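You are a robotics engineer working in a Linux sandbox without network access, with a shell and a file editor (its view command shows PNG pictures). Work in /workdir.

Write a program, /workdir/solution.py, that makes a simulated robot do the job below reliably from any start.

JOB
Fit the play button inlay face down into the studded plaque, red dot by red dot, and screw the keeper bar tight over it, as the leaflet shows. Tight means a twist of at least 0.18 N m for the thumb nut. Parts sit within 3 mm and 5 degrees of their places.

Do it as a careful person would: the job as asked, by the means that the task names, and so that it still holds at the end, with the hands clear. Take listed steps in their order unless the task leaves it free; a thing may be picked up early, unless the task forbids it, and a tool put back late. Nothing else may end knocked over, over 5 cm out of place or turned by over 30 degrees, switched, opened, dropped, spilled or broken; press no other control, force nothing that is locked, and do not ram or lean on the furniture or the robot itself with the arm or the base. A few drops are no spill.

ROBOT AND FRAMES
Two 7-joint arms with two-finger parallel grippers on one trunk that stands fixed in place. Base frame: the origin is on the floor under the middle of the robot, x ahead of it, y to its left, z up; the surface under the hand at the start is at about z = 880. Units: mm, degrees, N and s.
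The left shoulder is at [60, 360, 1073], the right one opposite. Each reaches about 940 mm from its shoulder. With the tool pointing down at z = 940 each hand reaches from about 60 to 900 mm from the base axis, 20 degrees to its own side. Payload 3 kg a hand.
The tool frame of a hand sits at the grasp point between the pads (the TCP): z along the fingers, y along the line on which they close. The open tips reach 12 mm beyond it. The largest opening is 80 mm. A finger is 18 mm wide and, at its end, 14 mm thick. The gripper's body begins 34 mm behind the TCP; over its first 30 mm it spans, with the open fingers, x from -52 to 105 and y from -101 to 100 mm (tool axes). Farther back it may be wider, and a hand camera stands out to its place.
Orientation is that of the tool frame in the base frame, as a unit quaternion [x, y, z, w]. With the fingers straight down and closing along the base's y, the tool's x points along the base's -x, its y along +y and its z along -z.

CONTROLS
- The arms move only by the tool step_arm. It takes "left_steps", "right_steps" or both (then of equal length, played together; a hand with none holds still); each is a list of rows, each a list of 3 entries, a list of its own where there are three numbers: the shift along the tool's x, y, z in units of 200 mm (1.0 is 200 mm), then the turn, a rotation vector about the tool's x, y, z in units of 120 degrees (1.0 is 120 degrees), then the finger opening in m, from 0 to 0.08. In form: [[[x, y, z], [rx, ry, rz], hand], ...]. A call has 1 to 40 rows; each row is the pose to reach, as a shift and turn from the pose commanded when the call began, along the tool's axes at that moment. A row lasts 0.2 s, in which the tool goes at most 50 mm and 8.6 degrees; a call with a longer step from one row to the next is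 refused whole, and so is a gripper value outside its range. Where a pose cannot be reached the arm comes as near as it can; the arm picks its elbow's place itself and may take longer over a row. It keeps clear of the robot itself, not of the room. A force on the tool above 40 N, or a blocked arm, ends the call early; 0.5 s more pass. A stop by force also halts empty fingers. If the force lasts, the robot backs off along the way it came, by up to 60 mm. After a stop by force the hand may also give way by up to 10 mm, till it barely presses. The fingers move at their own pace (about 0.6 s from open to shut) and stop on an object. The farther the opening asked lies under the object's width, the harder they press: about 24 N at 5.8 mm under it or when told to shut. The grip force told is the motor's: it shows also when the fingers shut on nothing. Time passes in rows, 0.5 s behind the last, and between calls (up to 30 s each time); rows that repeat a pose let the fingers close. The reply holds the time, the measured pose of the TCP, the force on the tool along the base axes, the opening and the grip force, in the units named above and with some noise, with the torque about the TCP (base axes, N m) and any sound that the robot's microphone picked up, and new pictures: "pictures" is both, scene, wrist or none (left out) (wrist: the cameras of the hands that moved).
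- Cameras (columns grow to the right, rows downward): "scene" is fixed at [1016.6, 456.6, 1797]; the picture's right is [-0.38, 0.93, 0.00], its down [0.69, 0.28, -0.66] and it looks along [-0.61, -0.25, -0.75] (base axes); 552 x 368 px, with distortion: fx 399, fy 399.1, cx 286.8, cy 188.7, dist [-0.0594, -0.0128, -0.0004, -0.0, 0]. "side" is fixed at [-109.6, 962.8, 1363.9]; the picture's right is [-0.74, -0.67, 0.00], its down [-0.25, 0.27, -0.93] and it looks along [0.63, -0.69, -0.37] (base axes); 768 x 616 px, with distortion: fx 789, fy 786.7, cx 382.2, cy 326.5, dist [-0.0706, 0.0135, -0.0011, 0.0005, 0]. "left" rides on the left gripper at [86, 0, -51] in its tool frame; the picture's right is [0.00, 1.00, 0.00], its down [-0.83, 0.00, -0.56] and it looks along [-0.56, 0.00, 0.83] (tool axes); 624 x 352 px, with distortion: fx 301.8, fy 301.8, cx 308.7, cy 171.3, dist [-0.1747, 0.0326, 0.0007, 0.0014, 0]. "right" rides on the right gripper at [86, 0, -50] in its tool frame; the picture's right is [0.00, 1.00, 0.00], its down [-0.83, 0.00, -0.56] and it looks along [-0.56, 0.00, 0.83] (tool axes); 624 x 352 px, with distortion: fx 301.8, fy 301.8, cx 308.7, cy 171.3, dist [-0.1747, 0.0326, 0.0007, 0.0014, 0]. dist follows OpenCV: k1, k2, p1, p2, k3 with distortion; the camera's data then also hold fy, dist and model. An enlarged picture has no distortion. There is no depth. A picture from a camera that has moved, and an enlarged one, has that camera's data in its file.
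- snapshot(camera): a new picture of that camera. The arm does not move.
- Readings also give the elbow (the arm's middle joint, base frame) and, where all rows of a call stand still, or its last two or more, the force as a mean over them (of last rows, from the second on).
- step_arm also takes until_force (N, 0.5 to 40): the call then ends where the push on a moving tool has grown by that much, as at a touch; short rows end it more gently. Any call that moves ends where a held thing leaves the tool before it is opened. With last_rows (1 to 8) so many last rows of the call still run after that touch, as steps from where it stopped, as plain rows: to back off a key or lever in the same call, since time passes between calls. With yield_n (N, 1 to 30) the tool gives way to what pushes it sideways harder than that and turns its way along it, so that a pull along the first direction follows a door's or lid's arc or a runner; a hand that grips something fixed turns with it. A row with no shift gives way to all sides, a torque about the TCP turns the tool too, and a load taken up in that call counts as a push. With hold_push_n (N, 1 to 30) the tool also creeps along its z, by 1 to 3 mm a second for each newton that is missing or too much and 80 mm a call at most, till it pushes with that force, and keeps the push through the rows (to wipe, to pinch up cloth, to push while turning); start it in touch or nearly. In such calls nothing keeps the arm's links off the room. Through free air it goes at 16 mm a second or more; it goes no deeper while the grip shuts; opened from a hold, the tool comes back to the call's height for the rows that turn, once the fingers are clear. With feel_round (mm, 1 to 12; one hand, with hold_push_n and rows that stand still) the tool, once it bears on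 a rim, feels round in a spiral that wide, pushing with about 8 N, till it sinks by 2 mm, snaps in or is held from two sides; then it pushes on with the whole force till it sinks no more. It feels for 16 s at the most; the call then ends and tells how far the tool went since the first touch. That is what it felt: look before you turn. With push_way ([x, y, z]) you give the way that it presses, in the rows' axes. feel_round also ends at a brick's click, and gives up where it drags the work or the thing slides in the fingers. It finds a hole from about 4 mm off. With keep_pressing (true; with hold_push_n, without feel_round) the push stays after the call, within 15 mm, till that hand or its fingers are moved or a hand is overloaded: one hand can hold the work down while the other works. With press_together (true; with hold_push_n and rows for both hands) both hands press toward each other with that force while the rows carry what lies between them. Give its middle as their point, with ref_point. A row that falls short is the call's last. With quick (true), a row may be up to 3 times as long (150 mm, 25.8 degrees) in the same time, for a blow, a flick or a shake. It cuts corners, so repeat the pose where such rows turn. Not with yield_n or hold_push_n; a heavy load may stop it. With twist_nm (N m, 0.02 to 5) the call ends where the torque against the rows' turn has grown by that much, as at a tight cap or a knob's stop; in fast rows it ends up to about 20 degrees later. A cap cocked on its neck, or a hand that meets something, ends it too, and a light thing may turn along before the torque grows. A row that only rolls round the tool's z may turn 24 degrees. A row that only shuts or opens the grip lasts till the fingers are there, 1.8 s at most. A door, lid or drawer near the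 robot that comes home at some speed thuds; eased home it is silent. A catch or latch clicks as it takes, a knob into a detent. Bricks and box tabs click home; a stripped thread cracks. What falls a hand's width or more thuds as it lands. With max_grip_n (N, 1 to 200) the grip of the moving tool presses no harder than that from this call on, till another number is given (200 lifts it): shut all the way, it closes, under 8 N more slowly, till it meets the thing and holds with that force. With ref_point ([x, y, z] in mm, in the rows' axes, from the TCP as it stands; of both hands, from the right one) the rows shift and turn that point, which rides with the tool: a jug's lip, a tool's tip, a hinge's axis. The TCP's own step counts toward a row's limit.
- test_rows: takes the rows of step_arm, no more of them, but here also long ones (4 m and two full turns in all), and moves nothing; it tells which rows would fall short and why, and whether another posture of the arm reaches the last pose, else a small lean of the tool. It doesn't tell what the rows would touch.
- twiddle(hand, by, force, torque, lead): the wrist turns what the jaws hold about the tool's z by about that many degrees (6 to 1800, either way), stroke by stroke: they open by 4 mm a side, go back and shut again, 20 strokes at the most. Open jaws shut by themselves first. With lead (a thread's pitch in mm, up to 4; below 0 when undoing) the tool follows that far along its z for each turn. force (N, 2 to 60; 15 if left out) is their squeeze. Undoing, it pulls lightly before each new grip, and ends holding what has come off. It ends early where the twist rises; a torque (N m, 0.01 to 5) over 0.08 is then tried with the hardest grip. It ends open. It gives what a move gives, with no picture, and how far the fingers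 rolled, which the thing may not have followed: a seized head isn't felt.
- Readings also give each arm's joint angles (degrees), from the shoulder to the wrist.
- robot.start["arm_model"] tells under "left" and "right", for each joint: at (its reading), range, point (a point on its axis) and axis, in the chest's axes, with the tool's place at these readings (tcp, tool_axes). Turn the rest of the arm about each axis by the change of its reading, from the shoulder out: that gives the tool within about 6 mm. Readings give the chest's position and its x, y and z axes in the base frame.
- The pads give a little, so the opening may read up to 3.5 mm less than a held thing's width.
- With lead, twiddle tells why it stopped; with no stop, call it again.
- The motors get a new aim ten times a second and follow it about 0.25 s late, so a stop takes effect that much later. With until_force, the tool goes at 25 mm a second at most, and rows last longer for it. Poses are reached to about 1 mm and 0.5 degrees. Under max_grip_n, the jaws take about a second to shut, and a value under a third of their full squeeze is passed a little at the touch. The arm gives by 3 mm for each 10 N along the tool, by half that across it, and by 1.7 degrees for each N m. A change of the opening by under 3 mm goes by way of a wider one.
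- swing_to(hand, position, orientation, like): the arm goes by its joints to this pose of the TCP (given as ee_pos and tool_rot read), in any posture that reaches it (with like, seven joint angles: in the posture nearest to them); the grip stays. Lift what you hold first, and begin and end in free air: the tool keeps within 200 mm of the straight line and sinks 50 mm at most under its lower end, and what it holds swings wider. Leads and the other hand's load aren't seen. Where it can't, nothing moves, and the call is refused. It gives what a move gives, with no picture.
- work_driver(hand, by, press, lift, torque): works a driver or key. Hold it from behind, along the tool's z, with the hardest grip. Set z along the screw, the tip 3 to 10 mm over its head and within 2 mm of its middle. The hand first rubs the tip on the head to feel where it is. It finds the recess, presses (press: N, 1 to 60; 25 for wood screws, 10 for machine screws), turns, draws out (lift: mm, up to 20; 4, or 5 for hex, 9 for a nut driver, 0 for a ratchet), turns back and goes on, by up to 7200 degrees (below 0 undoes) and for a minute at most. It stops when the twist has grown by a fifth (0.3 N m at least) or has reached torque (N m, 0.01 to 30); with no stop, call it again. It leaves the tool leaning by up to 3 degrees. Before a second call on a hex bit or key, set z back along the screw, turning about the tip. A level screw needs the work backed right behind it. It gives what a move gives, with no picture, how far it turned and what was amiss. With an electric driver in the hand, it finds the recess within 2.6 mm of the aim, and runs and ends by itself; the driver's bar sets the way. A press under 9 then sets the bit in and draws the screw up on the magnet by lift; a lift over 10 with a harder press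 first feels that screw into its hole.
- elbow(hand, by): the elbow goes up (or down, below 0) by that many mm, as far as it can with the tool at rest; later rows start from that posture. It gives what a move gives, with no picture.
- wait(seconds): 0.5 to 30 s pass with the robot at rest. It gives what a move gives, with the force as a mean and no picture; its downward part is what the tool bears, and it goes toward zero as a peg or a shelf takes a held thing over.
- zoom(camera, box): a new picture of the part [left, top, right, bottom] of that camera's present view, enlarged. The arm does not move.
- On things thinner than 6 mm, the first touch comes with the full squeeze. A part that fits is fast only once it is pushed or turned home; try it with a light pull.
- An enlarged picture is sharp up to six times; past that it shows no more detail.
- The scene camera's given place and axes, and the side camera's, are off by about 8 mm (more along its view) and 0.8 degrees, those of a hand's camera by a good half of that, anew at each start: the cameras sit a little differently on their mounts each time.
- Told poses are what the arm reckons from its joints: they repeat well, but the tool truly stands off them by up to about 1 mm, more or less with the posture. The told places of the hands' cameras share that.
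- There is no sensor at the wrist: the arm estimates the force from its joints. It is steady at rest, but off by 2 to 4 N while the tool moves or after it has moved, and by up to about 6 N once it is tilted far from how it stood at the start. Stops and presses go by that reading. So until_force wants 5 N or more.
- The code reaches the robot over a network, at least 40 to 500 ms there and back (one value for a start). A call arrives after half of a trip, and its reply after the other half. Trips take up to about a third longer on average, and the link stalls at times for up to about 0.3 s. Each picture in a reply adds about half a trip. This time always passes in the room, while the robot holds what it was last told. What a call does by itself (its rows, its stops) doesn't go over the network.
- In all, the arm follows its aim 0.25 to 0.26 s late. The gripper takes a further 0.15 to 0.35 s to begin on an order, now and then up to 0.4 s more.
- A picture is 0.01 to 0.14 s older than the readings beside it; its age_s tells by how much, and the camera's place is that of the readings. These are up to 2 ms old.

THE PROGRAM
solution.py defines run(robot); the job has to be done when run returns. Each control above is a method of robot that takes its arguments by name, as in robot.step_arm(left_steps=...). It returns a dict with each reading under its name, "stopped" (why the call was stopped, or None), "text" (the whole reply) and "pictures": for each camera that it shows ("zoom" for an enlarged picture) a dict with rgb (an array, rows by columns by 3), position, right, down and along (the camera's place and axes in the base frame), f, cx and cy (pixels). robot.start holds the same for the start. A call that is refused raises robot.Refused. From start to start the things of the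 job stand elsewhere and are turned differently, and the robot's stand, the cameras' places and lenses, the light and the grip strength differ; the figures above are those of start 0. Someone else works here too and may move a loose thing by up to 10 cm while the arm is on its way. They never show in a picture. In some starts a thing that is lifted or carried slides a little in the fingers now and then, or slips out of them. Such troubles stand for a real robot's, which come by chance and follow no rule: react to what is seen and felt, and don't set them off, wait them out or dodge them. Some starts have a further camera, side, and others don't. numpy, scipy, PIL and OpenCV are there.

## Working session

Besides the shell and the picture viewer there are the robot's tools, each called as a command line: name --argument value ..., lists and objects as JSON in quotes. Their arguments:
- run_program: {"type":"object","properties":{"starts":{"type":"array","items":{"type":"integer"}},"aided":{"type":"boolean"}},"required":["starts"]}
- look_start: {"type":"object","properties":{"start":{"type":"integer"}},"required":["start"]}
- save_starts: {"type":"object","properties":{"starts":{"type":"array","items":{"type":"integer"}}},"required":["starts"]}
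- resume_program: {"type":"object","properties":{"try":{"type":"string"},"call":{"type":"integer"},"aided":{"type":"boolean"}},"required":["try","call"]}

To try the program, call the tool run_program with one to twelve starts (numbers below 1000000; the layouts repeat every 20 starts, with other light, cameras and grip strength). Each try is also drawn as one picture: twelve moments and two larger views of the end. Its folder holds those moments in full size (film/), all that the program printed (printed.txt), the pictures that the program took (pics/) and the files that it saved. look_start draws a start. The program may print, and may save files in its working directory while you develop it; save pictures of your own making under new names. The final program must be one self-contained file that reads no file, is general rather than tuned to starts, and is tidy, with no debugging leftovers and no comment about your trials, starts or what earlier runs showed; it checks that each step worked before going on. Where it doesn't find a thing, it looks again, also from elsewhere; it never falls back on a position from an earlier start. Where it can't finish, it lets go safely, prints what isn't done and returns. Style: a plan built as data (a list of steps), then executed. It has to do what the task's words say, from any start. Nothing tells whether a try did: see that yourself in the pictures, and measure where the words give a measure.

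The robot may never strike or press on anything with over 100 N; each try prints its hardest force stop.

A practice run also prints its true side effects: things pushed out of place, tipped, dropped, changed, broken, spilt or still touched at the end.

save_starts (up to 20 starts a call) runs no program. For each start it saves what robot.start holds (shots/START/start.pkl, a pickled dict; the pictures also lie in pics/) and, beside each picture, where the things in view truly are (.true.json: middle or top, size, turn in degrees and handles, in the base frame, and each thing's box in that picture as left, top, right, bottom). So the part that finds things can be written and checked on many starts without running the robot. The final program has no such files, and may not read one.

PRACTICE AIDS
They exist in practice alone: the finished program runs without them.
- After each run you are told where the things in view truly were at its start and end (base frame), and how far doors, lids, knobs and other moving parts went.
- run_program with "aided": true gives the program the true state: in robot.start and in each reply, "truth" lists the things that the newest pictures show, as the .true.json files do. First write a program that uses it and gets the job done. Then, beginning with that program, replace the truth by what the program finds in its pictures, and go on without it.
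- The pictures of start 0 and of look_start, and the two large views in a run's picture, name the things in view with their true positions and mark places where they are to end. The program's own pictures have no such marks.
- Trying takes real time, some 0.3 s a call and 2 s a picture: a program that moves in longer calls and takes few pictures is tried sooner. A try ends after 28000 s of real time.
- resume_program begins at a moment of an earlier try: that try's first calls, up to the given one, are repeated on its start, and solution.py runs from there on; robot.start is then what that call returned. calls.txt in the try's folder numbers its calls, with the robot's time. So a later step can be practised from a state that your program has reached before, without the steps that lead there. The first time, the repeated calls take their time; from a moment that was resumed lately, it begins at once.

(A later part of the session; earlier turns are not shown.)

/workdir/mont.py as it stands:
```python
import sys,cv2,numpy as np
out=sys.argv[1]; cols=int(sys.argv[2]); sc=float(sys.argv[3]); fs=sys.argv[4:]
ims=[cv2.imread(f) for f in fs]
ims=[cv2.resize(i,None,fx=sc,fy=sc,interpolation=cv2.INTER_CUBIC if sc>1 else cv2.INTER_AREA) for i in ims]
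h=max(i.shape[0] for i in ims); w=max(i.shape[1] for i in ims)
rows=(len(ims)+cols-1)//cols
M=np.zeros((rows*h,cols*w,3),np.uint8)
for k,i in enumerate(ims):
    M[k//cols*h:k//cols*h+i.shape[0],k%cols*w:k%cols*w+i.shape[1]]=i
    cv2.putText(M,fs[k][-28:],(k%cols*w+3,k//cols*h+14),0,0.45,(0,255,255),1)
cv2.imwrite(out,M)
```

View /workdir/v/l1.png

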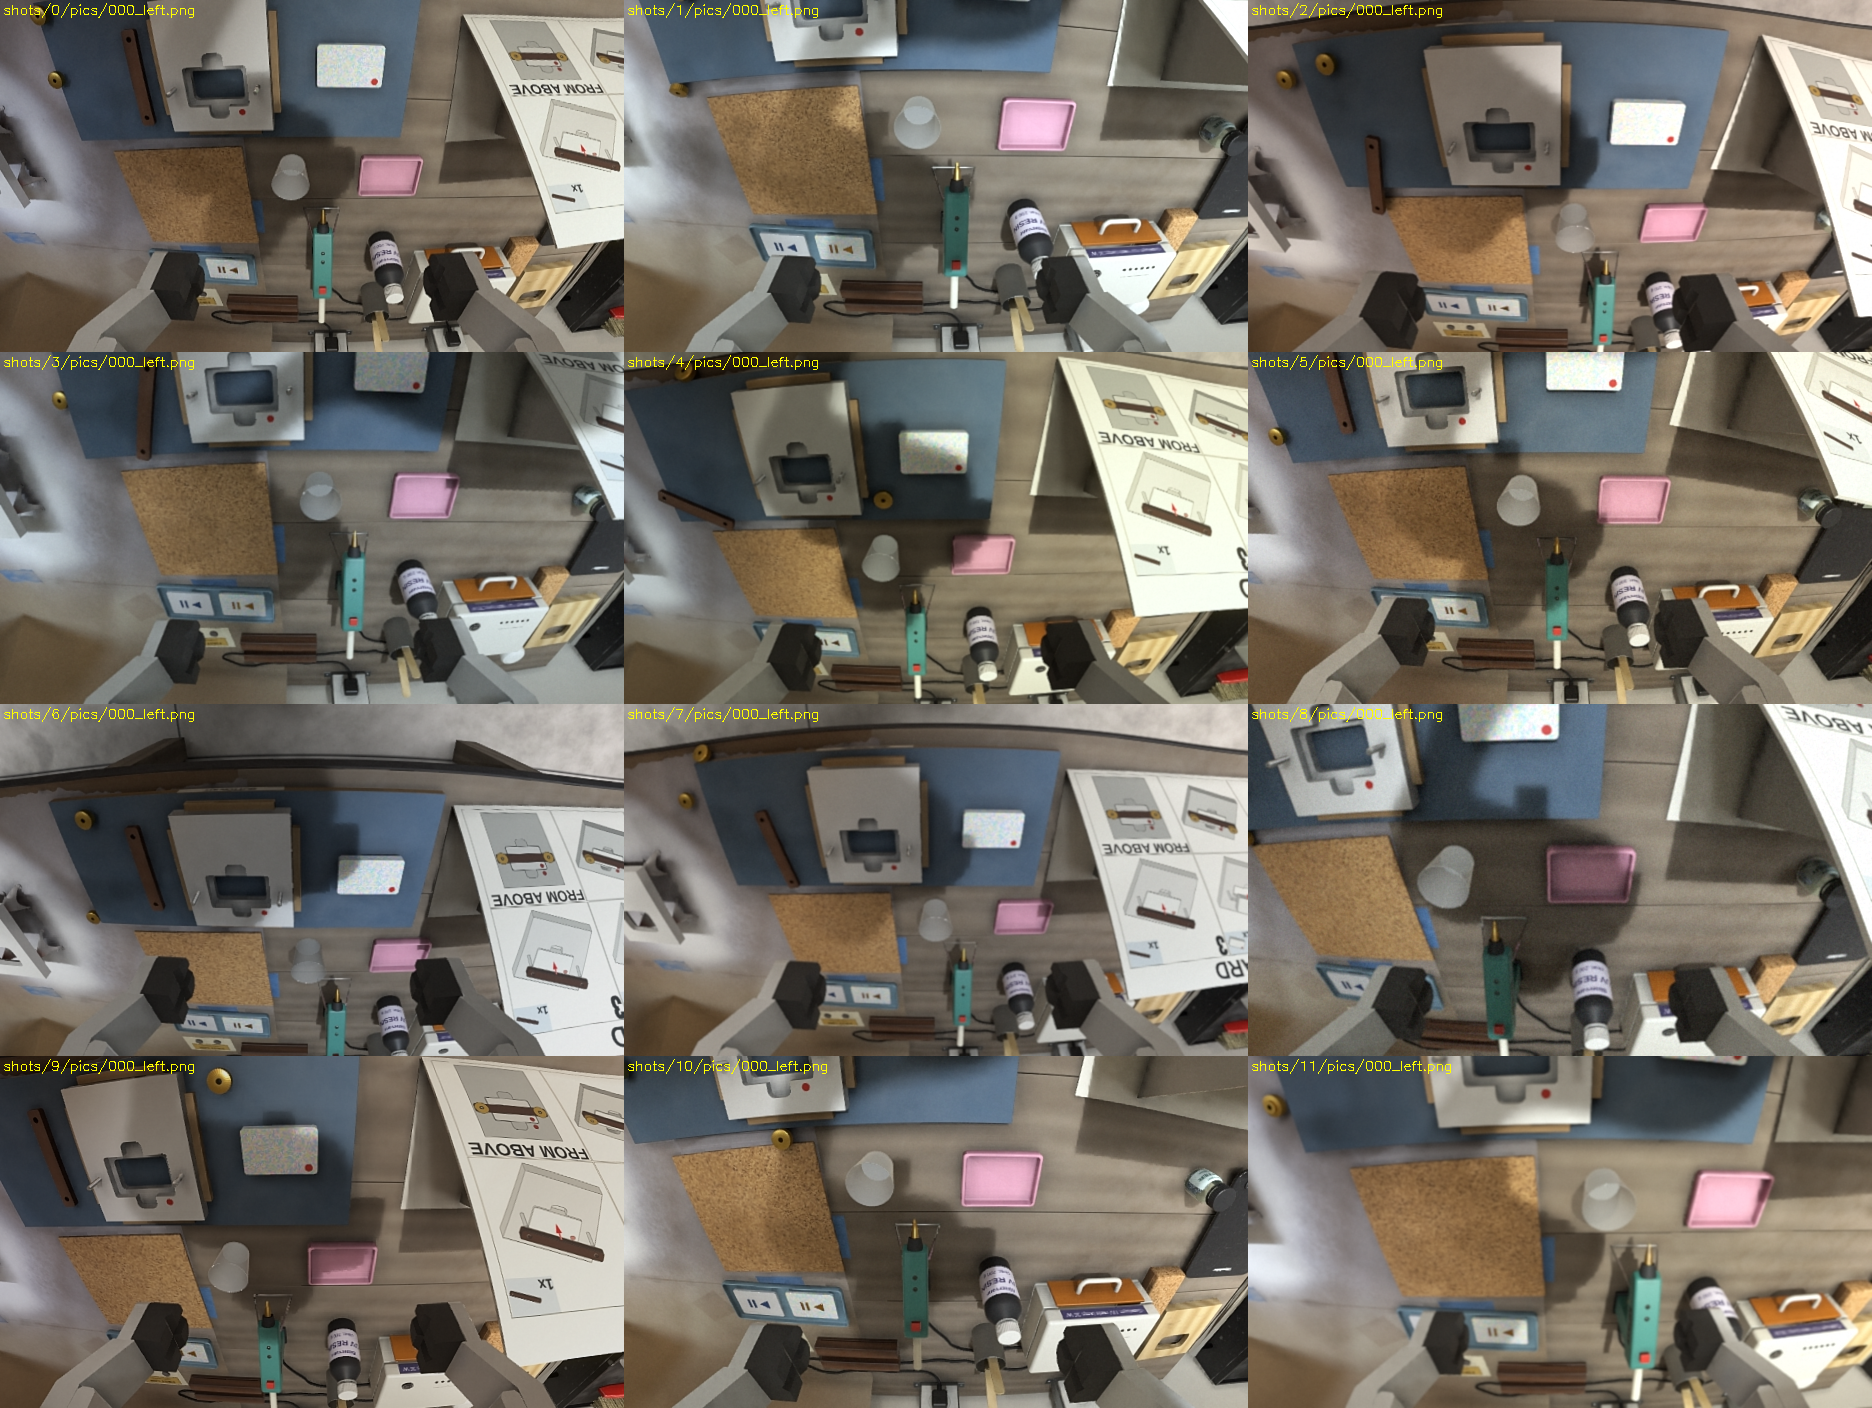

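View /workdir/v/side.png

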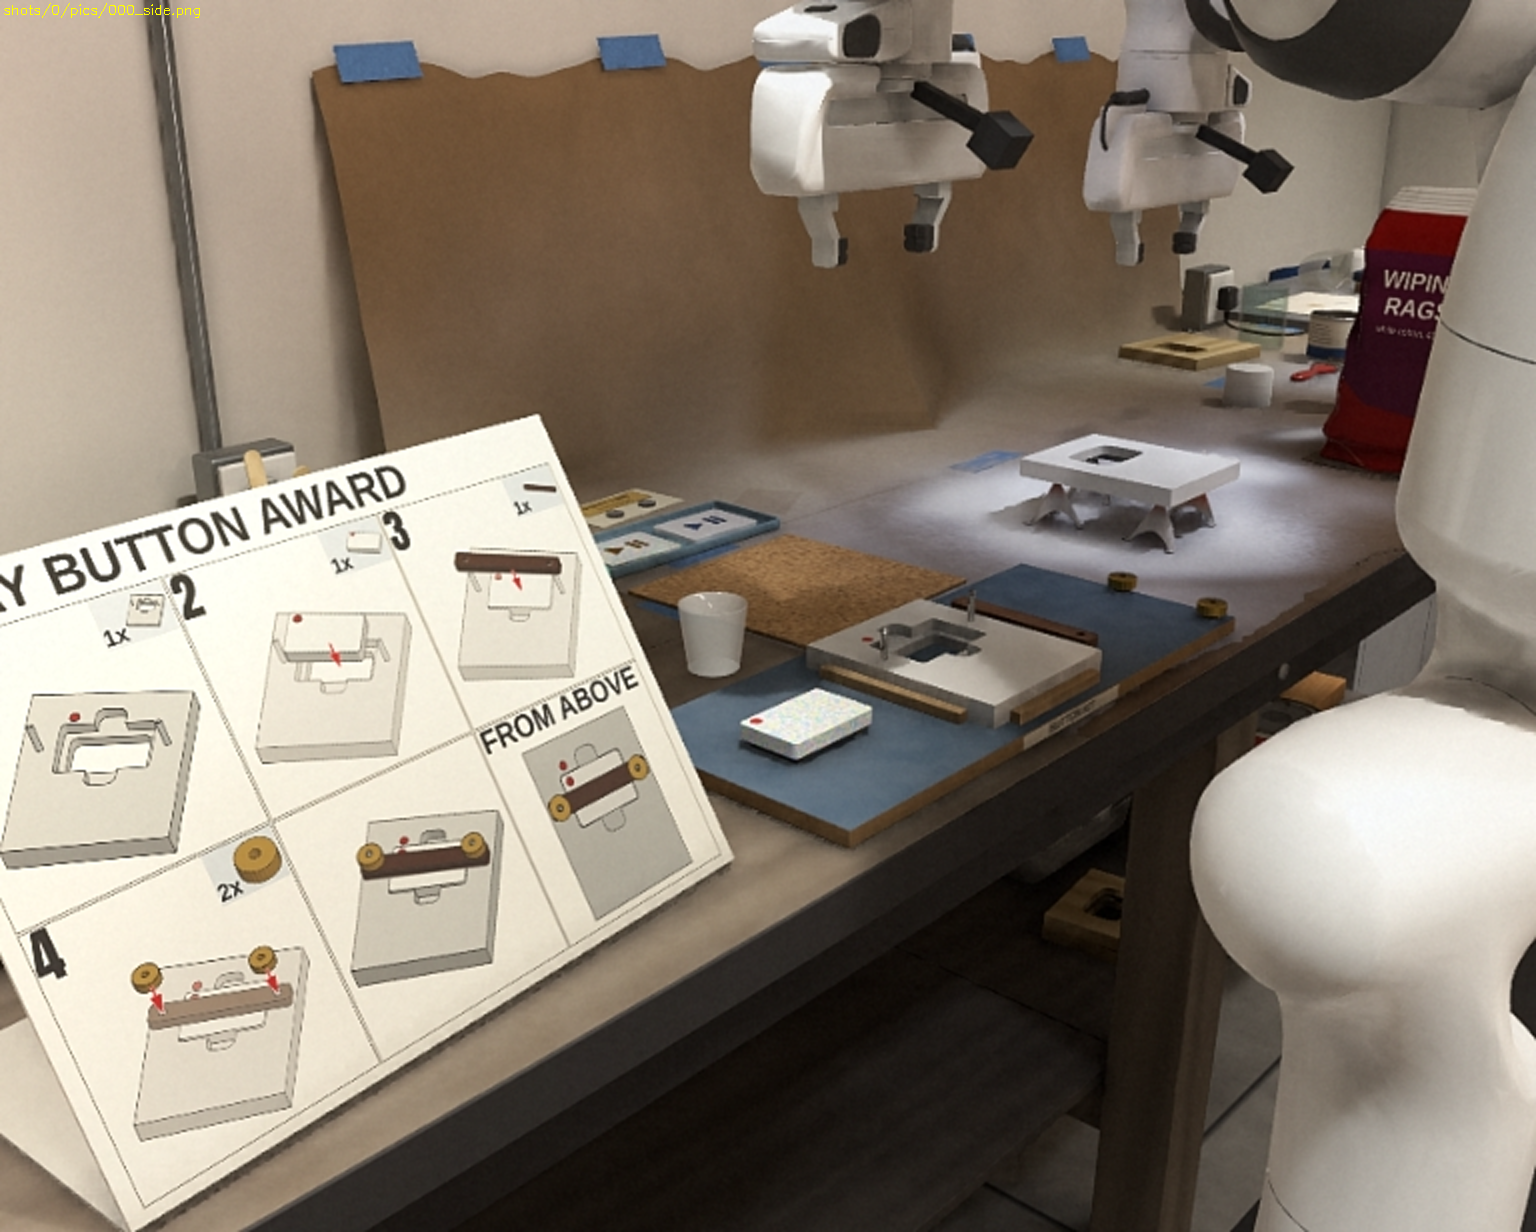

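View /workdir/v/s1.png

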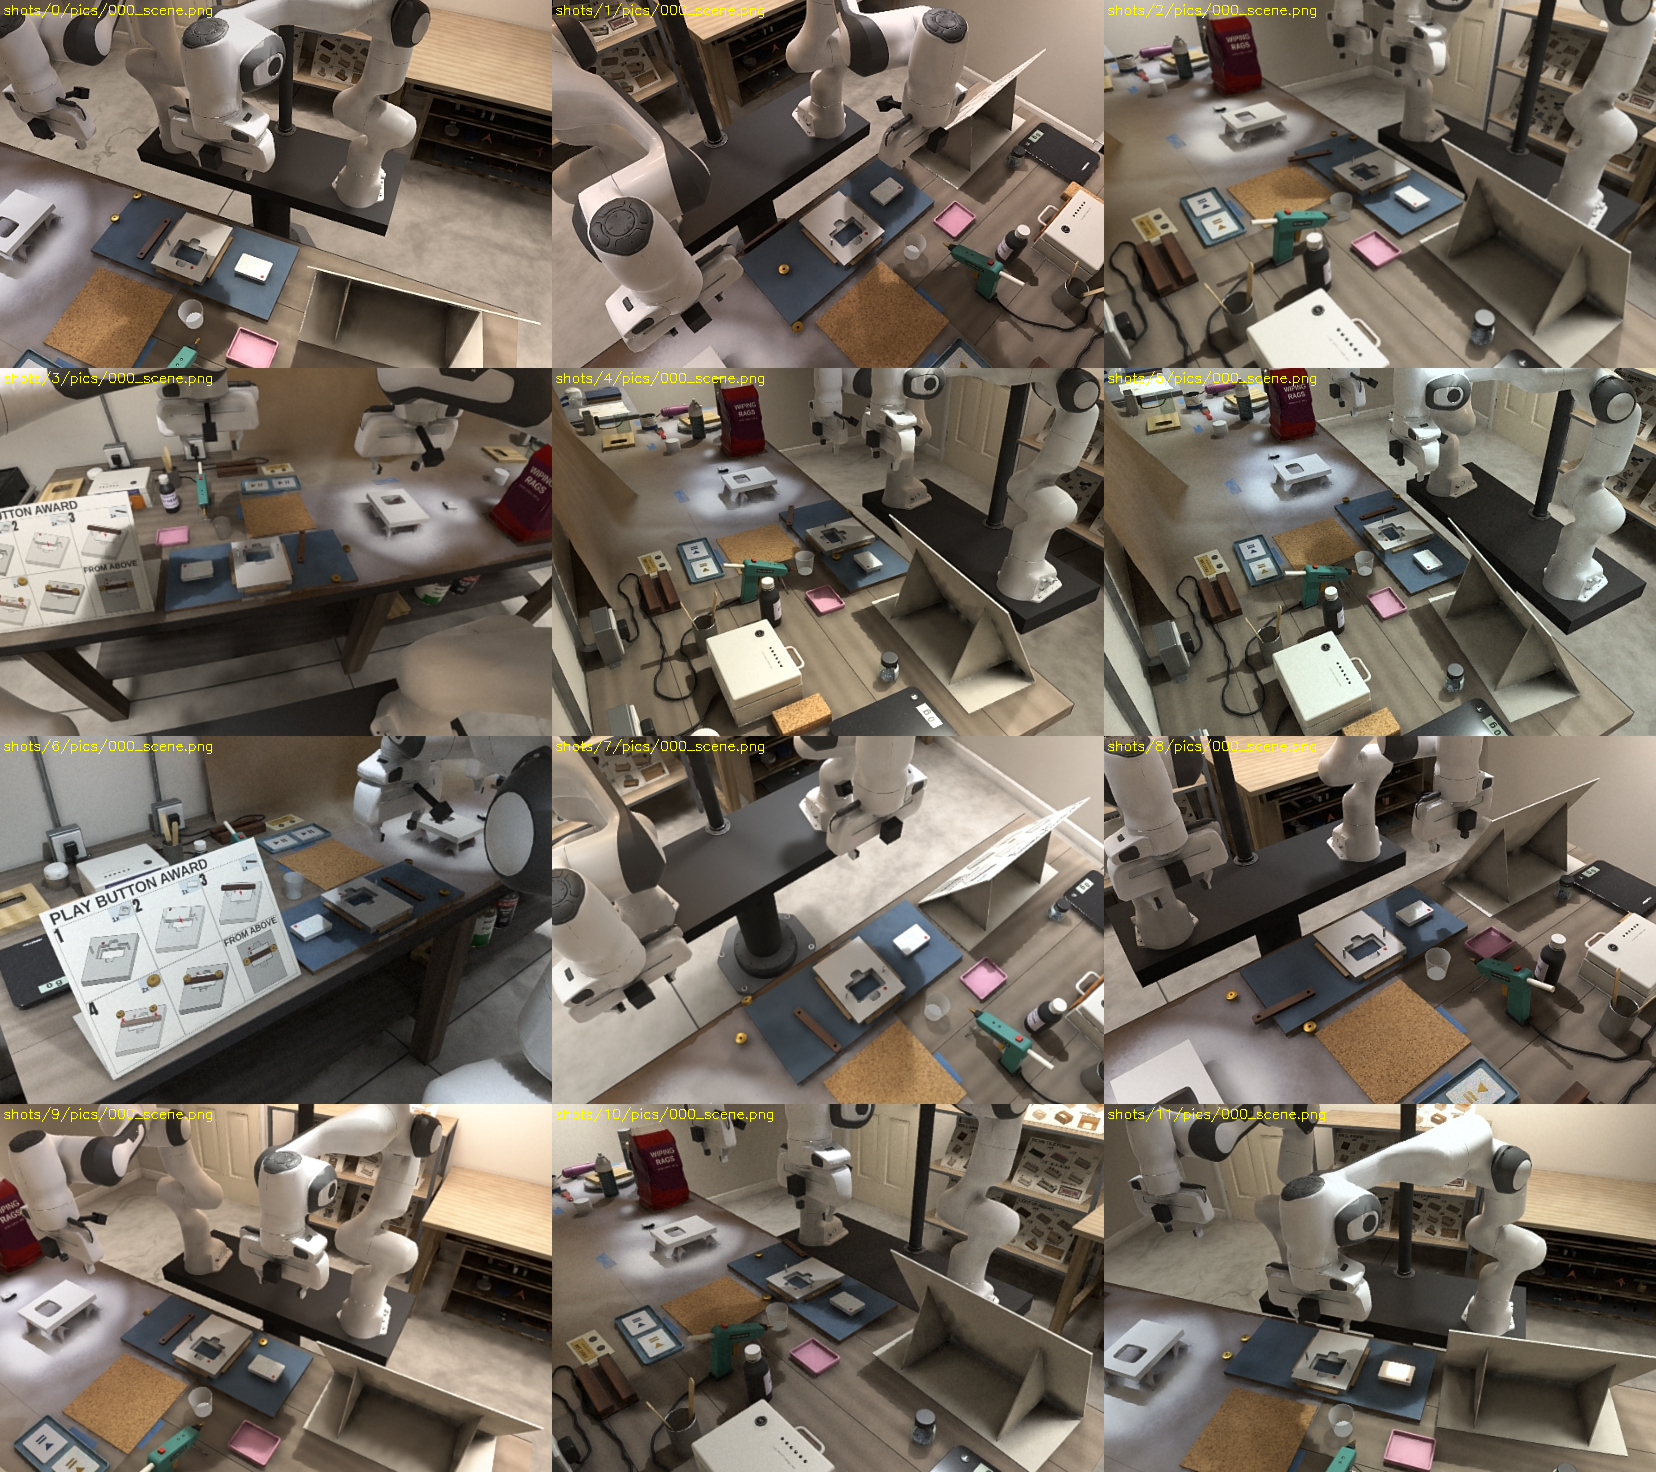

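```bash
cd /workdir; cat > base.py <<'E'
import numpy as np, cv2, pickle
from scipy.spatial.transform import Rotation as Rot
def down(yaw, pitch=0.0):
    return Rot.from_euler('z',yaw,degrees=True)*Rot.from_euler('y',pitch,degrees=True)*Rot.from_quat([0,1,0,0])
class Arm:
    def __init__(s,robot,side):
        s.r=robot; s.side=side; s.last=robot.start; s.grip=0.08
    @property
    def p(s): return np.array(s.last[s.side+'_ee_pos'],float)
    @property
    def R(s): return Rot.from_quat(s.last[s.side+'_tool_rot'])
    def go(s,p,R=None,grip=None,step=40,hold=1,**kw):
        R=s.R if R is None else R
        if grip is not None: s.grip=grip
        d=s.R.inv().apply(np.array(p,float)-s.p); w=(s.R.inv()*R).as_rotvec(degrees=True)
        n=int(max(1,np.ceil(np.linalg.norm(d)/step),np.ceil(np.linalg.norm(w)/8)))
        rows=[[list(d*k/n/200),list(w*k/n/120),s.grip] for k in range(1,n+1)]
        rows+= [rows[-1]]*hold
        s.last=s.r.step_arm(**{s.side+'_steps':rows},**kw)
        return s.last
E
cat base.py > solution.py; cat >> solution.py <<'E'
def run(robot):
    import os
    print(os.getcwd(), os.listdir('.'), os.path.exists('/workdir/base.py'))
    print([m for m in dir(robot) if not m.startswith('_')])
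    T={}
    for t in robot.start['truth']:
        print(t); T.setdefault(t['name'],[]).append(t)
    L=Arm(robot,'left'); R=Arm(robot,'right')
    pl=np.array(T['studded plaque'][0]['centre'])
    out=[]
    def shot(side,box=None):
        r=robot.snapshot(camera=side) if box is None else robot.zoom(camera=side,box=box)
        print(r['text']); 
        for k,p in r['pictures'].items(): print(k,{a:(b if a!='rgb' else b.shape) for a,b in p.items()})
    r=L.go(pl+[0,0,130],down(0)); print(r['text'])
    shot('left'); shot('left',[200,20,420,170]); shot('left',[156,0,468,176]); shot('left',[270,60,330,120])
    r=L.go(pl+[0,175,90],down(0)); print(r['text'])
    shot('left'); shot('left',[156,0,468,176])
    r=L.go(pl+[-70,175,90],down(0,-35)); print(r['text'])
    shot('left'); shot('left',[156,88,468,264])
    r=L.go(pl+[0,175,250],down(0)); print(r['text'])
    n=np.array(T['thumb nut'][0]['centre'])
    r=R.go(n+[0,0,70],down(0)); print(r['text'])
    shot('right'); shot('right',[234,60,390,200])
    n=np.array(T['keeper bar'][0]['centre'])
    r=R.go(n+[0,0,110],down(0)); print(r['text'])
    shot('right'); shot('right',[156,0,468,264])
E
```

```text
(no output)
```

run_program --starts '[0]' --aided true

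```text
start 0: the program ran to its end; ended at 13 s after 18 calls; force stops 0; side effects: none; picture: runs/002_start0/film.png
truly, at the start (base frame, mm): play button inlay middle [555.0, 195.0, 908.0], turned -90.0 degrees; keeper bar middle [568.0, -96.0, 899.0], turned 179.0 degrees; thumb nut middle [555.0, -236.0, 901.0], turned 50.0 degrees; thumb nut middle [462.0, -227.0, 901.0], turned -152.0 degrees; paint pyramid middle [626.0, -430.0, 903.0], turned -91.0 degrees; painted plaque middle [689.0, -473.0, 936.0], turned -90.0 degrees; studded plaque middle [555.0, 20.0, 918.0], turned -90.0 degrees; button kit board middle [555.0, 20.0, 892.0], turned -90.0 degrees; paint pyramid middle [747.0, -420.0, 903.0], turned -52.0 degrees; mixing cup middle [725.0, 115.0, 908.0], turned -90.0 degrees; paint pyramid middle [643.0, -535.0, 903.0], turned -79.0 degrees; glue gun switch middle [893.0, 165.0, 1001.0], slid to 0.0 (shut 0.0, open 8.0); resin mould middle [740.0, 275.0, 888.0], turned -90.0 degrees; cork mat middle [800.0, -75.0, 882.0], turned -89.0 degrees; paint pyramid middle [767.0, -534.0, 903.0], turned -82.0 degrees; lid middle [900.0, 285.0, 1008.0], turned -80.0 degrees
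truly, at the end (base frame, mm): play button inlay middle [555.0, 195.0, 908.0], turned -90.0 degrees; keeper bar middle [568.0, -96.0, 899.0], turned 179.0 degrees; thumb nut middle [555.0, -236.0, 901.0], turned 50.0 degrees; thumb nut middle [462.0, -227.0, 901.0], turned -152.0 degrees; studded plaque middle [555.0, 20.0, 918.0], turned -90.0 degrees; button kit board middle [555.0, 20.0, 892.0], turned -90.0 degrees; cork mat middle [800.0, -75.0, 882.0], turned -89.0 degrees; mixing cup middle [725.0, 115.0, 908.0], turned -90.0 degrees; resin mould middle [740.0, 275.0, 888.0], turned -90.0 degrees; paint pyramid middle [626.0, -430.0, 903.0], turned -91.0 degrees; glue gun switch middle [893.0, 165.0, 1001.0], slid to 0.0 (shut 0.0, open 8.0); paint pyramid middle [747.0, -420.0, 903.0], turned -52.0 degrees; lid middle [900.0, 285.0, 1008.0], turned -80.0 degrees; hot glue gun middle [874.0, 165.0, 949.0], turned 180.0 degrees; painted plaque middle [689.0, -473.0, 936.0], turned -90.0 degrees; play button leaflet middle [563.0, 560.0, 1013.0], turned -85.0 degrees
truly, parts that move: glue gun switch slides from 0 (shut) to 8 (open) mm: 0 at the start, 0 to 0 on the way, 0 at the end; glue gun trigger slides from 0 (shut) to 10 (open) mm: -0 at the start, -0 to -0 on the way, -0 at the end
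right_ft_force: [1.1, -0.2, 0.3]
right_torque: [-0.02, 0.04, 0.06]
right_opening: 80.2
right_gripper_force: 0.0
right_joint angles: [6.8, 1.3, 7.3, 133.0, -0.2, 45.8, 14.2]
right_elbow: [147.1, -339.0, 1387.0]
right joints allow a turn about the tool's z of: [100.0, -220.0]
chest position: [0.1, 0.2, 1073.0]
chest axes: [[1.0, 0.0, 0.0], [0.0, 1.0, 0.0], [0.0, 0.0, 1.0]]
taken
right {'position': array([ 468.1, -236.8, 1021.7]), 'right': array([-7.e-04,  1.e+00, -7.e-04]), 'down': array([0.8268, 0.001 , 0.5625]), 'along': array([ 5.625e-01, -3.000e-04, -8.268e-01]), 'f': 301.8, 'cx': 308.7, 'cy': 171.3, 'fy': 301.8, 'dist': array([-0.1747,  0.0326,  0.0007,  0.0014,  0.    ]), 'model': 'radial', 'age_s': 0.126, 'rgb': (352, 624, 3)}
2.42 times; it has an f, cx and cy of its own
zoom {'position': array([ 468.2, -236.8, 1021.6]), 'right': array([-4.e-04,  1.e+00, -6.e-04]), 'down': array([8.267e-01, 7.000e-04, 5.626e-01]), 'along': array([ 5.626e-01, -4.000e-04, -8.267e-01]), 'f': 729.9, 'cx': 303.9, 'cy': 279.7, 'age_s': 0.132, 'rgb': (350, 624, 3)}
t: 12.5
left_ee_pos: [555.1, 195.8, 1167.0]
left_tool_rot: [-0.001, 1.0, -0.001, 0.001]
left_ft_force: [0.6, -0.7, -0.2]
left_torque: [0.16, 0.1, 0.04]
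left_opening: 80.2
left_gripper_force: 0.1
left_joint angles: [18.8, -7.4, -0.4, 112.9, 0.0, 74.4, 18.5]
left_elbow: [99.0, 347.1, 1397.0]
right_ee_pos: [567.7, -95.7, 1009.0]
right_tool_rot: [0.0, 1.0, -0.001, 0.0]
right_ft_force: [-0.1, -1.1, 0.2]
right_torque: [0.12, -0.09, -0.01]
right_opening: 80.2
right_gripper_force: 0.1
right_joint angles: [14.4, 8.1, 13.5, 118.0, -2.4, 54.1, 29.2]
right_elbow: [175.0, -309.9, 1373.7]
right joints allow a turn about the tool's z of: [90.0, -240.0]
chest position: [0.1, 0.2, 1073.0]
chest axes: [[1.0, 0.0001, 0.0], [-0.0001, 1.0, 0.0], [0.0, 0.0, 1.0]]
taken
right {'position': array([ 481.1,  -96.5, 1059.6]), 'right': array([-4.0e-04,  1.0e+00, -1.2e-03]), 'down': array([0.8269, 0.0011, 0.5624]), 'along': array([ 5.624e-01, -7.000e-04, -8.269e-01]), 'f': 301.8, 'cx': 308.7, 'cy': 171.3, 'fy': 301.8, 'dist': array([-0.1747,  0.0326,  0.0007,  0.0014,  0.    ]), 'model': 'radial', 'age_s': 0.111, 'rgb': (352, 624, 3)}
1.20 times; it has an f, cx and cy of its own
zoom {'position': array([ 481.1,  -96.6, 1059.6]), 'right': array([-5.e-04,  1.e+00, -9.e-04]), 'down': array([0.8269, 0.0009, 0.5625]), 'along': array([ 5.625e-01, -5.000e-04, -8.269e-01]), 'f': 361.0, 'cx': 307.9, 'cy': 231.4, 'age_s': 0.127, 'rgb': (350, 624, 3)}
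```

```bash
cd /workdir; ls -R runs/002_start0 | head -60; head -c 3500 runs/002_start0/printed.txt | head -3; grep -n "times\|allow" runs/002_start0/printed.txt; cat runs/002_start0/calls.txt; ls pics
```

```text
runs/002_start0:
calls.txt
film
film.png
pics
printed.txt
solution.py

runs/002_start0/film:
00_0s.png
01_0s.png
02_7s.png
03_7s.png
04_7s.png
05_7s.png
06_13s.png
07_13s.png
08_13s.png
09_13s.png
10_13s.png
11_13s.png

runs/002_start0/pics:
000_left.json
000_left.png
000_right.json
000_right.png
000_scene.json
000_scene.png
000_side.json
000_side.png
002_left.json
002_left.png
003_zoom.json
003_zoom.png
004_zoom.json
004_zoom.png
005_zoom.json
005_zoom.png
007_left.json
007_left.png
008_zoom.json
008_zoom.png
011_left.json
011_left.png
012_zoom.json
012_zoom.png
015_right.json
015_right.png
016_zoom.json
016_zoom.png
019_right.json
019_right.png
020_zoom.json
020_zoom.png
/workdir/runs/002_start0 ['.link', 'solution.py', 'printed.txt', 'pics'] True
['Refused', 'start']
{'name': 'play button inlay', 'centre': [555.0, 195.0, 908.0], 'size': [84.0, 54.0, 12.0], 'yaw': -90.0, 'tilt': 0, 'foot_top_z': [902.0, 914.0]}
36:left joints allow a turn about the tool's z of: [250.0, -80.0]
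41:2.16 times; it has an f, cx and cy of its own
43:1.77 times; it has an f, cx and cy of its own
45:5.56 times; it has an f, cx and cy of its own
64:left joints allow a turn about the tool's z of: [220.0, -100.0]
69:1.77 times; it has an f, cx and cy of its own
88:left joints allow a turn about the tool's z of: [290.0, -140.0]
93:1.86 times; it has an f, cx and cy of its own
112:left joints allow a turn about the tool's z of: [230.0, -100.0]
132:right joints allow a turn about the tool's z of: [100.0, -220.0]
137:2.42 times; it has an f, cx and cy of its own
156:right joints allow a turn about the tool's z of: [90.0, -240.0]
161:1.20 times; it has an f, cx and cy of its own
1 2.0 s step_arm
2 2.1 s snapshot
3 2.3 s zoom
4 2.4 s zoom
5 2.6 s zoom
6 4.4 s step_arm
7 4.5 s snapshot
8 4.7 s zoom
9 6.5 s step_arm
10 6.6 s snapshot
11 6.8 s zoom
12 8.6 s step_arm
13 10.6 s step_arm
14 10.7 s snapshot
15 10.9 s zoom
16 12.5 s step_arm
17 12.6 s snapshot
18 12.8 s zoom
```

```bash
cd /workdir; P=runs/002_start0/pics; python3 mont.py v/a.png 3 1 $P/{002_left,003_zoom,004_zoom,005_zoom,007_left,008_zoom,011_left,012_zoom,015_right,016_zoom,019_right,020_zoom}.png; cat $P/003_zoom.json $P/005_zoom.json
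```

```text
{"position": [468.6, 20.4, 1098.6], "right": [0.0004, 1.0, -0.0003], "down": [0.8274, -0.0003, 0.5617], "along": [0.5617, -0.0006, -0.8274], "f": 652.4, "cx": 309.4, "cy": 352.9, "age_s": 0.126}{"position": [468.7, 20.5, 1098.6], "right": [0.0003, 1.0, -0.0003], "down": [0.8274, -0.0001, 0.5617], "along": [0.5617, -0.0006, -0.8274], "f": 1679.0, "cx": 362.1, "cy": 637.0, "age_s": 0.115}
```

View /workdir/v/a.png

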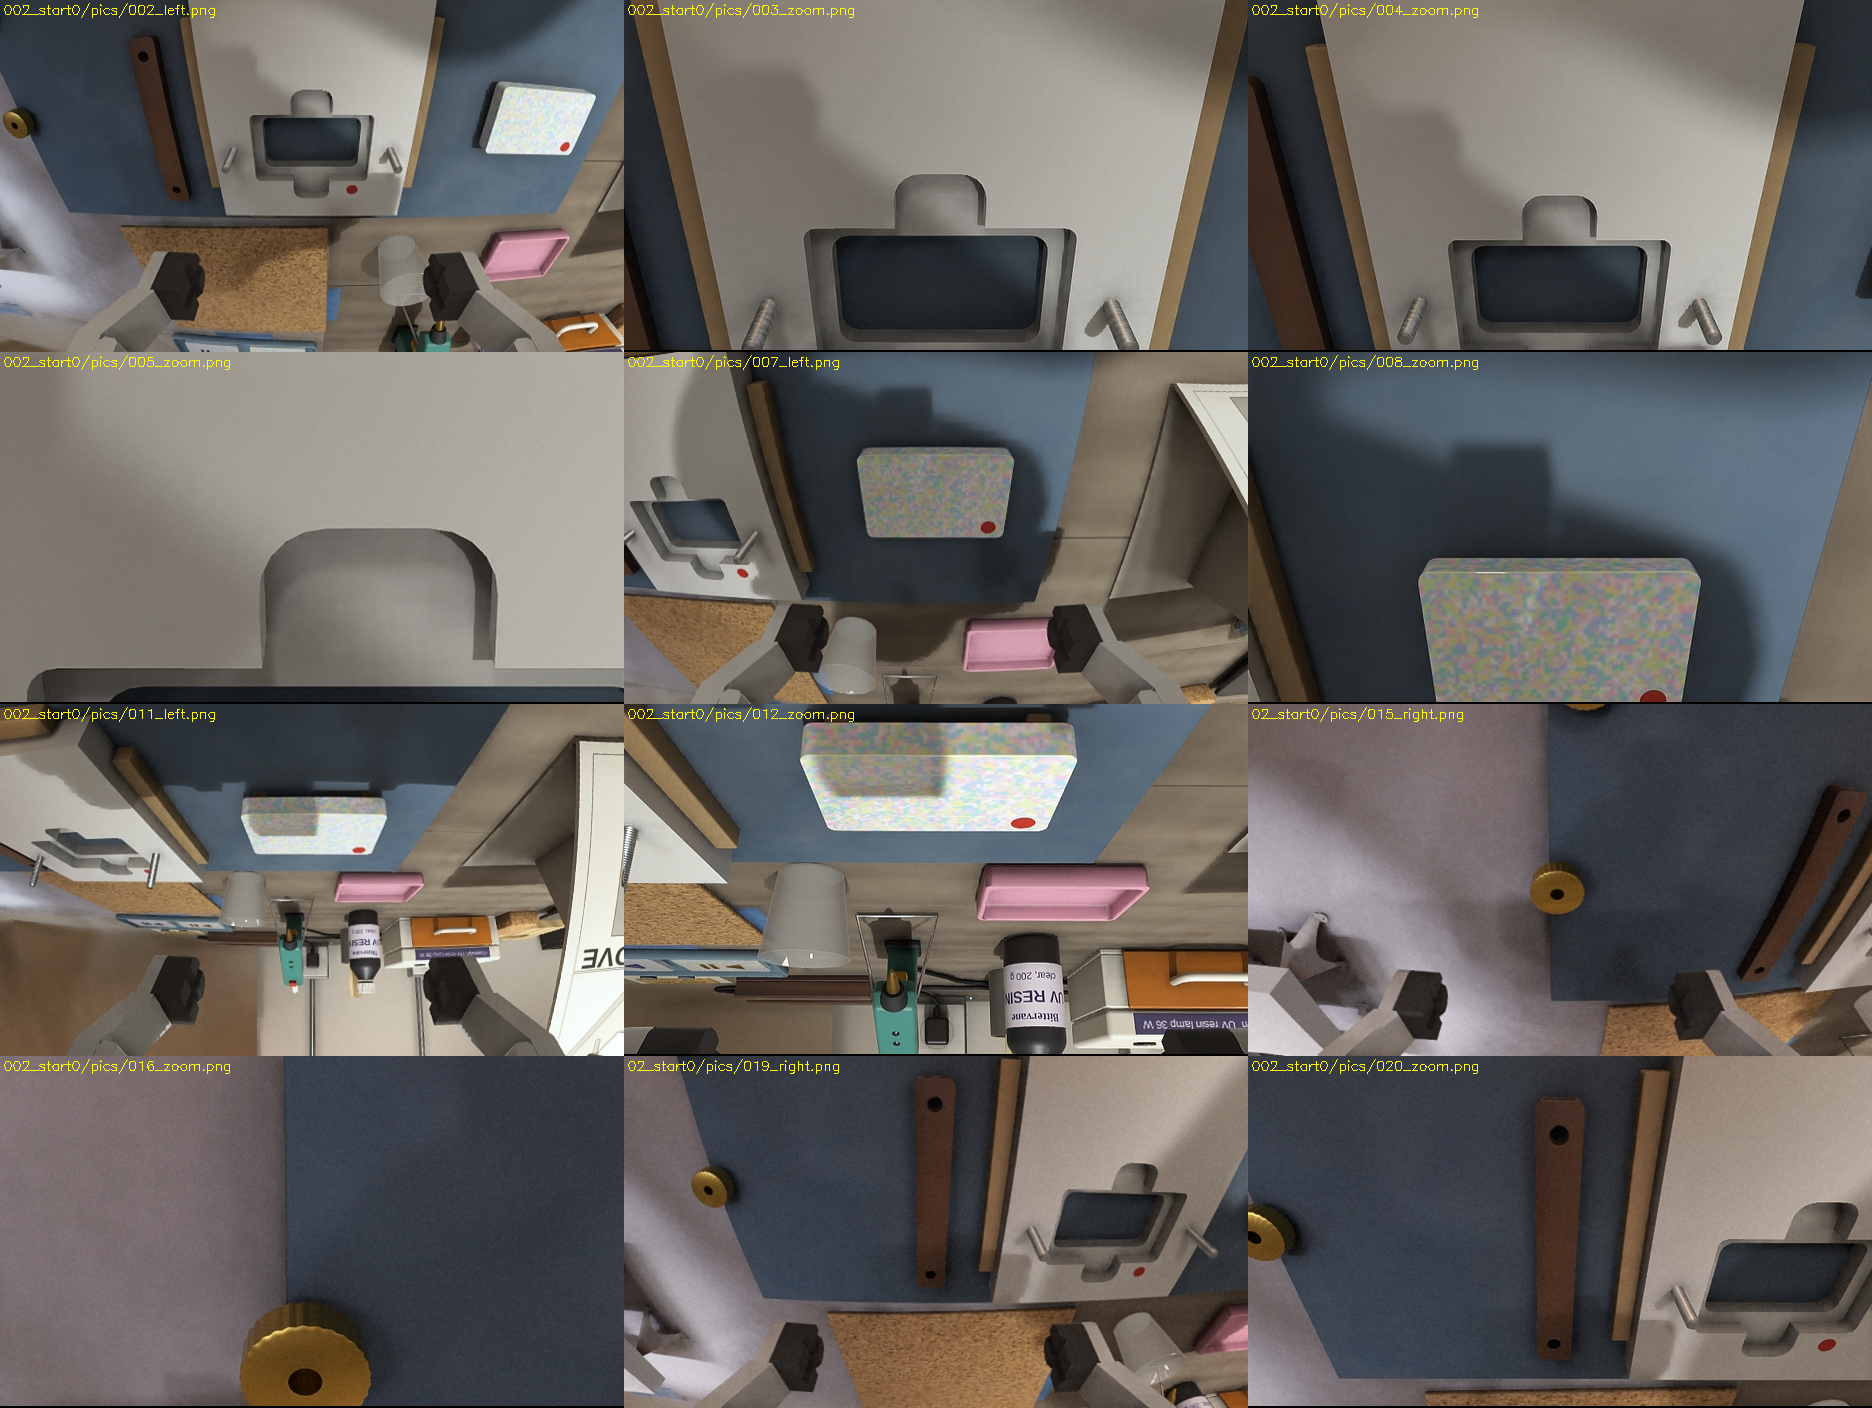

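View /workdir/runs/002_start0/film.png

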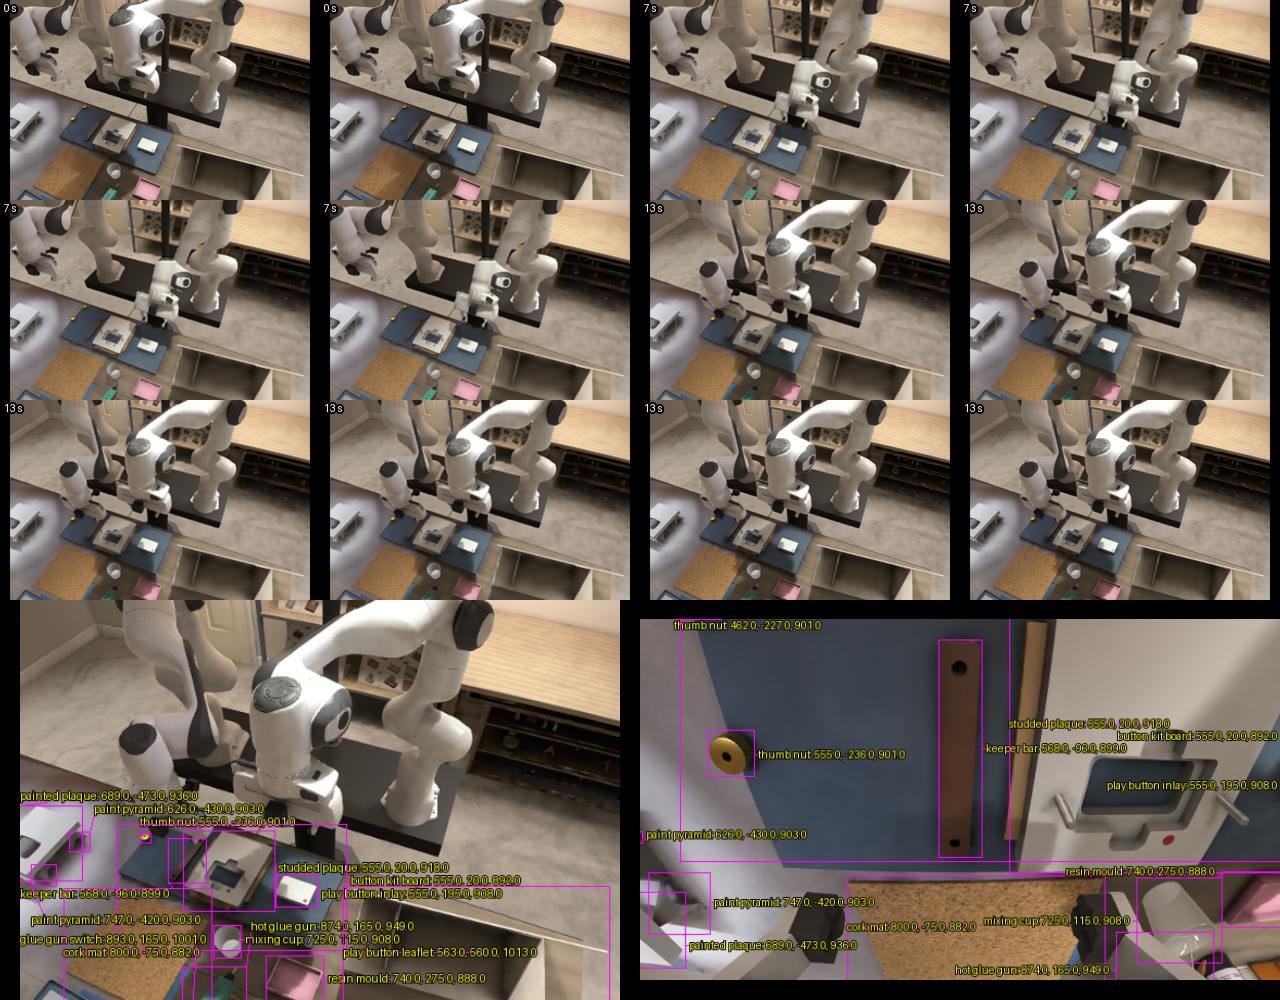

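```bash
cd /workdir; cat >> base.py <<'E'
CAM=np.array([86.,0,-50.5]); ALONG=np.array([-0.562,0,0.827])
def proj_raw(pic,P):
    d=np.atleast_2d(P)-pic['position']
    z=d@pic['along']; x=d@pic['right']/z; y=d@pic['down']/z
    if 'dist' in pic:
        k1,k2,p1,p2,k3=pic['dist']; r2=x*x+y*y; g=1+k1*r2+k2*r2*r2
        x,y=x*g+2*p1*x*y+p2*(r2+2*x*x), y*g+p1*(r2+2*y*y)+2*p2*x*y
    return np.c_[x*pic['f']+pic['cx'],y*pic.get('fy',pic['f'])+pic['cy']]
def rawcam(arm):
    p0=arm.r.start['pictures'][arm.side]
    R0=Rot.from_quat(arm.r.start[arm.side+'_tool_rot']); t0=np.array(arm.r.start[arm.side+'_ee_pos'])
    D=arm.R*R0.inv()
    c={k:v for k,v in p0.items() if k!='rgb'}
    c['position']=arm.p+D.apply(p0['position']-t0)
    for k in('right','down','along'): c[k]=D.apply(np.array(p0[k]))
    return c
LOG=[]
def zoom_at(arm,P,half,tag=''):
    c=rawcam(arm); P=np.array(P,float); half=np.ones(3)*half
    cs=P+half*np.array([[a,b,d] for a in(-1,1) for b in(-1,1) for d in(-1,1)])
    uv=proj_raw(c,cs); lo=np.clip(uv.min(0),0,[622,350]); hi=np.clip(uv.max(0),2,[624,352])
    r=arm.r.zoom(camera=arm.side,box=[int(lo[0]),int(lo[1]),int(hi[0]),int(hi[1])])
    p=r['pictures']['zoom']; p['tcp']=np.array(r[arm.side+'_ee_pos']); p['quat']=np.array(r[arm.side+'_tool_rot']); p['side']=arm.side; p['tag']=tag
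    LOG.append(p); arm.last=r
    return p
def look(arm,P,dist,yaw,pitch=0,off=0):
    R=down(yaw,pitch); ray=Rot.from_euler('y',off,degrees=True).apply(ALONG)
    tcp=np.array(P,float)-R.apply(ray)*dist-R.apply(CAM)
    r=arm.go(tcp,R,hold=2)
    print('look',np.round(tcp,1),arm.p,r['stopped'], [l for l in r['text'].split('\n') if 'allow' in l or 'short' in l], r[arm.side+'_joint angles'])
def truth(robot):
    T={}
    for t in robot.start['truth']: T.setdefault(t['name'],[]).append(t)
    return T
E
cat > solution.py <<'E'
import sys; sys.path.insert(0,'/workdir')
from base import *
def run(robot):
    T=truth(robot)
    L=Arm(robot,'left'); R=Arm(robot,'right')
    pl=np.array(T['studded plaque'][0]['centre']); pk=np.array([pl[0]+38,pl[1],914])
    for A,other,park,yaws in((L,R,[450,-450,1200],(0,60,120,-45,-90)),(R,L,[450,330,1280],(0,-60,-120,45,90))):
        other.go(park,down(0))
        for yaw in yaws:
            look(A,pk,190,yaw,0,12); zoom_at(A,pk,[50,75,12],'plq')
        for yaw,pitch,dist in((0,15,170),(0,-20,190),(0,0,300)):
            look(A,pk,dist,yaw,pitch,12); zoom_at(A,pk,[50,75,12],'plq')
        if A is L:
            look(A,pk,170,0,10,12); zoom_at(A,pk+[0,60,14],[10,10,15],'stud'); zoom_at(A,pk+[0,30,0],[30,30,5],'pocket')
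            look(A,pk+[0,60,14],130,0,-25,0); zoom_at(A,pk+[0,60,14],[10,10,15],'stud')
        A.go(A.p+[0,0,100])
    pickle.dump(LOG,open('log.pkl','wb'))
E
```

```text
(no output)
```

run_program --starts '[0]' --aided true

```text
start 0: the program crashed; ended at 5 s after 3 calls; force stops 0; side effects: none; picture: runs/003_start0/film.png
truly, at the start (base frame, mm): play button inlay middle [555.0, 195.0, 908.0], turned -90.0 degrees; keeper bar middle [568.0, -96.0, 899.0], turned 179.0 degrees; thumb nut middle [555.0, -236.0, 901.0], turned 50.0 degrees; thumb nut middle [462.0, -227.0, 901.0], turned -152.0 degrees; paint pyramid middle [626.0, -430.0, 903.0], turned -91.0 degrees; painted plaque middle [689.0, -473.0, 936.0], turned -90.0 degrees; studded plaque middle [555.0, 20.0, 918.0], turned -90.0 degrees; button kit board middle [555.0, 20.0, 892.0], turned -90.0 degrees; paint pyramid middle [747.0, -420.0, 903.0], turned -52.0 degrees; mixing cup middle [725.0, 115.0, 908.0], turned -90.0 degrees; paint pyramid middle [643.0, -535.0, 903.0], turned -79.0 degrees; glue gun switch middle [893.0, 165.0, 1001.0], slid to 0.0 (shut 0.0, open 8.0); resin mould middle [740.0, 275.0, 888.0], turned -90.0 degrees; cork mat middle [800.0, -75.0, 882.0], turned -89.0 degrees; paint pyramid middle [767.0, -534.0, 903.0], turned -82.0 degrees; lid middle [900.0, 285.0, 1008.0], turned -80.0 degrees
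truly, at the end (base frame, mm): play button inlay middle [555.0, 195.0, 908.0], turned -90.0 degrees; keeper bar middle [568.0, -96.0, 899.0], turned 179.0 degrees; thumb nut middle [555.0, -236.0, 901.0], turned 50.0 degrees; thumb nut middle [462.0, -227.0, 901.0], turned -152.0 degrees; studded plaque middle [555.0, 20.0, 918.0], turned -90.0 degrees; button kit board middle [555.0, 20.0, 892.0], turned -90.0 degrees; mixing cup middle [725.0, 115.0, 908.0], turned -90.0 degrees; cork mat middle [800.0, -75.0, 882.0], turned -89.0 degrees; glue gun switch middle [893.0, 165.0, 1001.0], slid to 0.0 (shut 0.0, open 8.0); glue gun trigger middle [879.0, 165.0, 935.0], slid to -0.0 (shut 0.0, open 10.0); resin mould middle [740.0, 275.0, 888.0], turned -90.0 degrees; hot glue gun middle [874.0, 165.0, 949.0], turned 180.0 degrees; paint pyramid middle [626.0, -430.0, 903.0], turned -91.0 degrees; painted plaque middle [689.0, -473.0, 936.0], turned -90.0 degrees; paint pyramid middle [643.0, -535.0, 903.0], turned -79.0 degrees; lid middle [900.0, 285.0, 1008.0], turned -80.0 degrees
truly, parts that move: glue gun switch slides from 0 (shut) to 8 (open) mm: 0 at the start, 0 to 0 on the way, 0 at the end; glue gun trigger slides from 0 (shut) to 10 (open) mm: -0 at the start, -0 to -0 on the way, -0 at the end
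look [ 607.2   20.  1039.4] [ 607.4   20.3 1039.4] None ["left joints allow a turn about the tool's z of: [270.0, -90.0]"] [21.8, 18.5, 11.3, 98.9, -4.0, 63.1, 34.3]
Traceback (most recent call last):
  File "solution.py", line 10, in run
    look(A,pk,190,yaw,0,12); zoom_at(A,pk,[50,75,12],'plq')
                             ~~~~~~~^^^^^^^^^^^^^^^^^^^^^^^
  File "/workdir/base.py", line 43, in zoom_at
    p=r['pictures']['zoom']; p['tcp']=np.array(r[arm.side+'_ee_pos']); p['quat']=np.array(r[arm.side+'_tool_rot']); p['side']=arm.side; p['tag']=tag
                                               ~^^^^^^^^^^^^^^^^^^^^
KeyError: 'left_ee_pos'
```

```bash
cd /workdir; python3 - <<'E'
s=open('base.py').read()
s=s.replace("p['tcp']=np.array(r[arm.side+'_ee_pos']); p['quat']=np.array(r[arm.side+'_tool_rot']);","p['tcp']=arm.p; p['quat']=arm.R.as_quat();").replace("LOG.append(p); arm.last=r","LOG.append(p)")
open('base.py','w').write(s)
E
```

```text
(no output)
```

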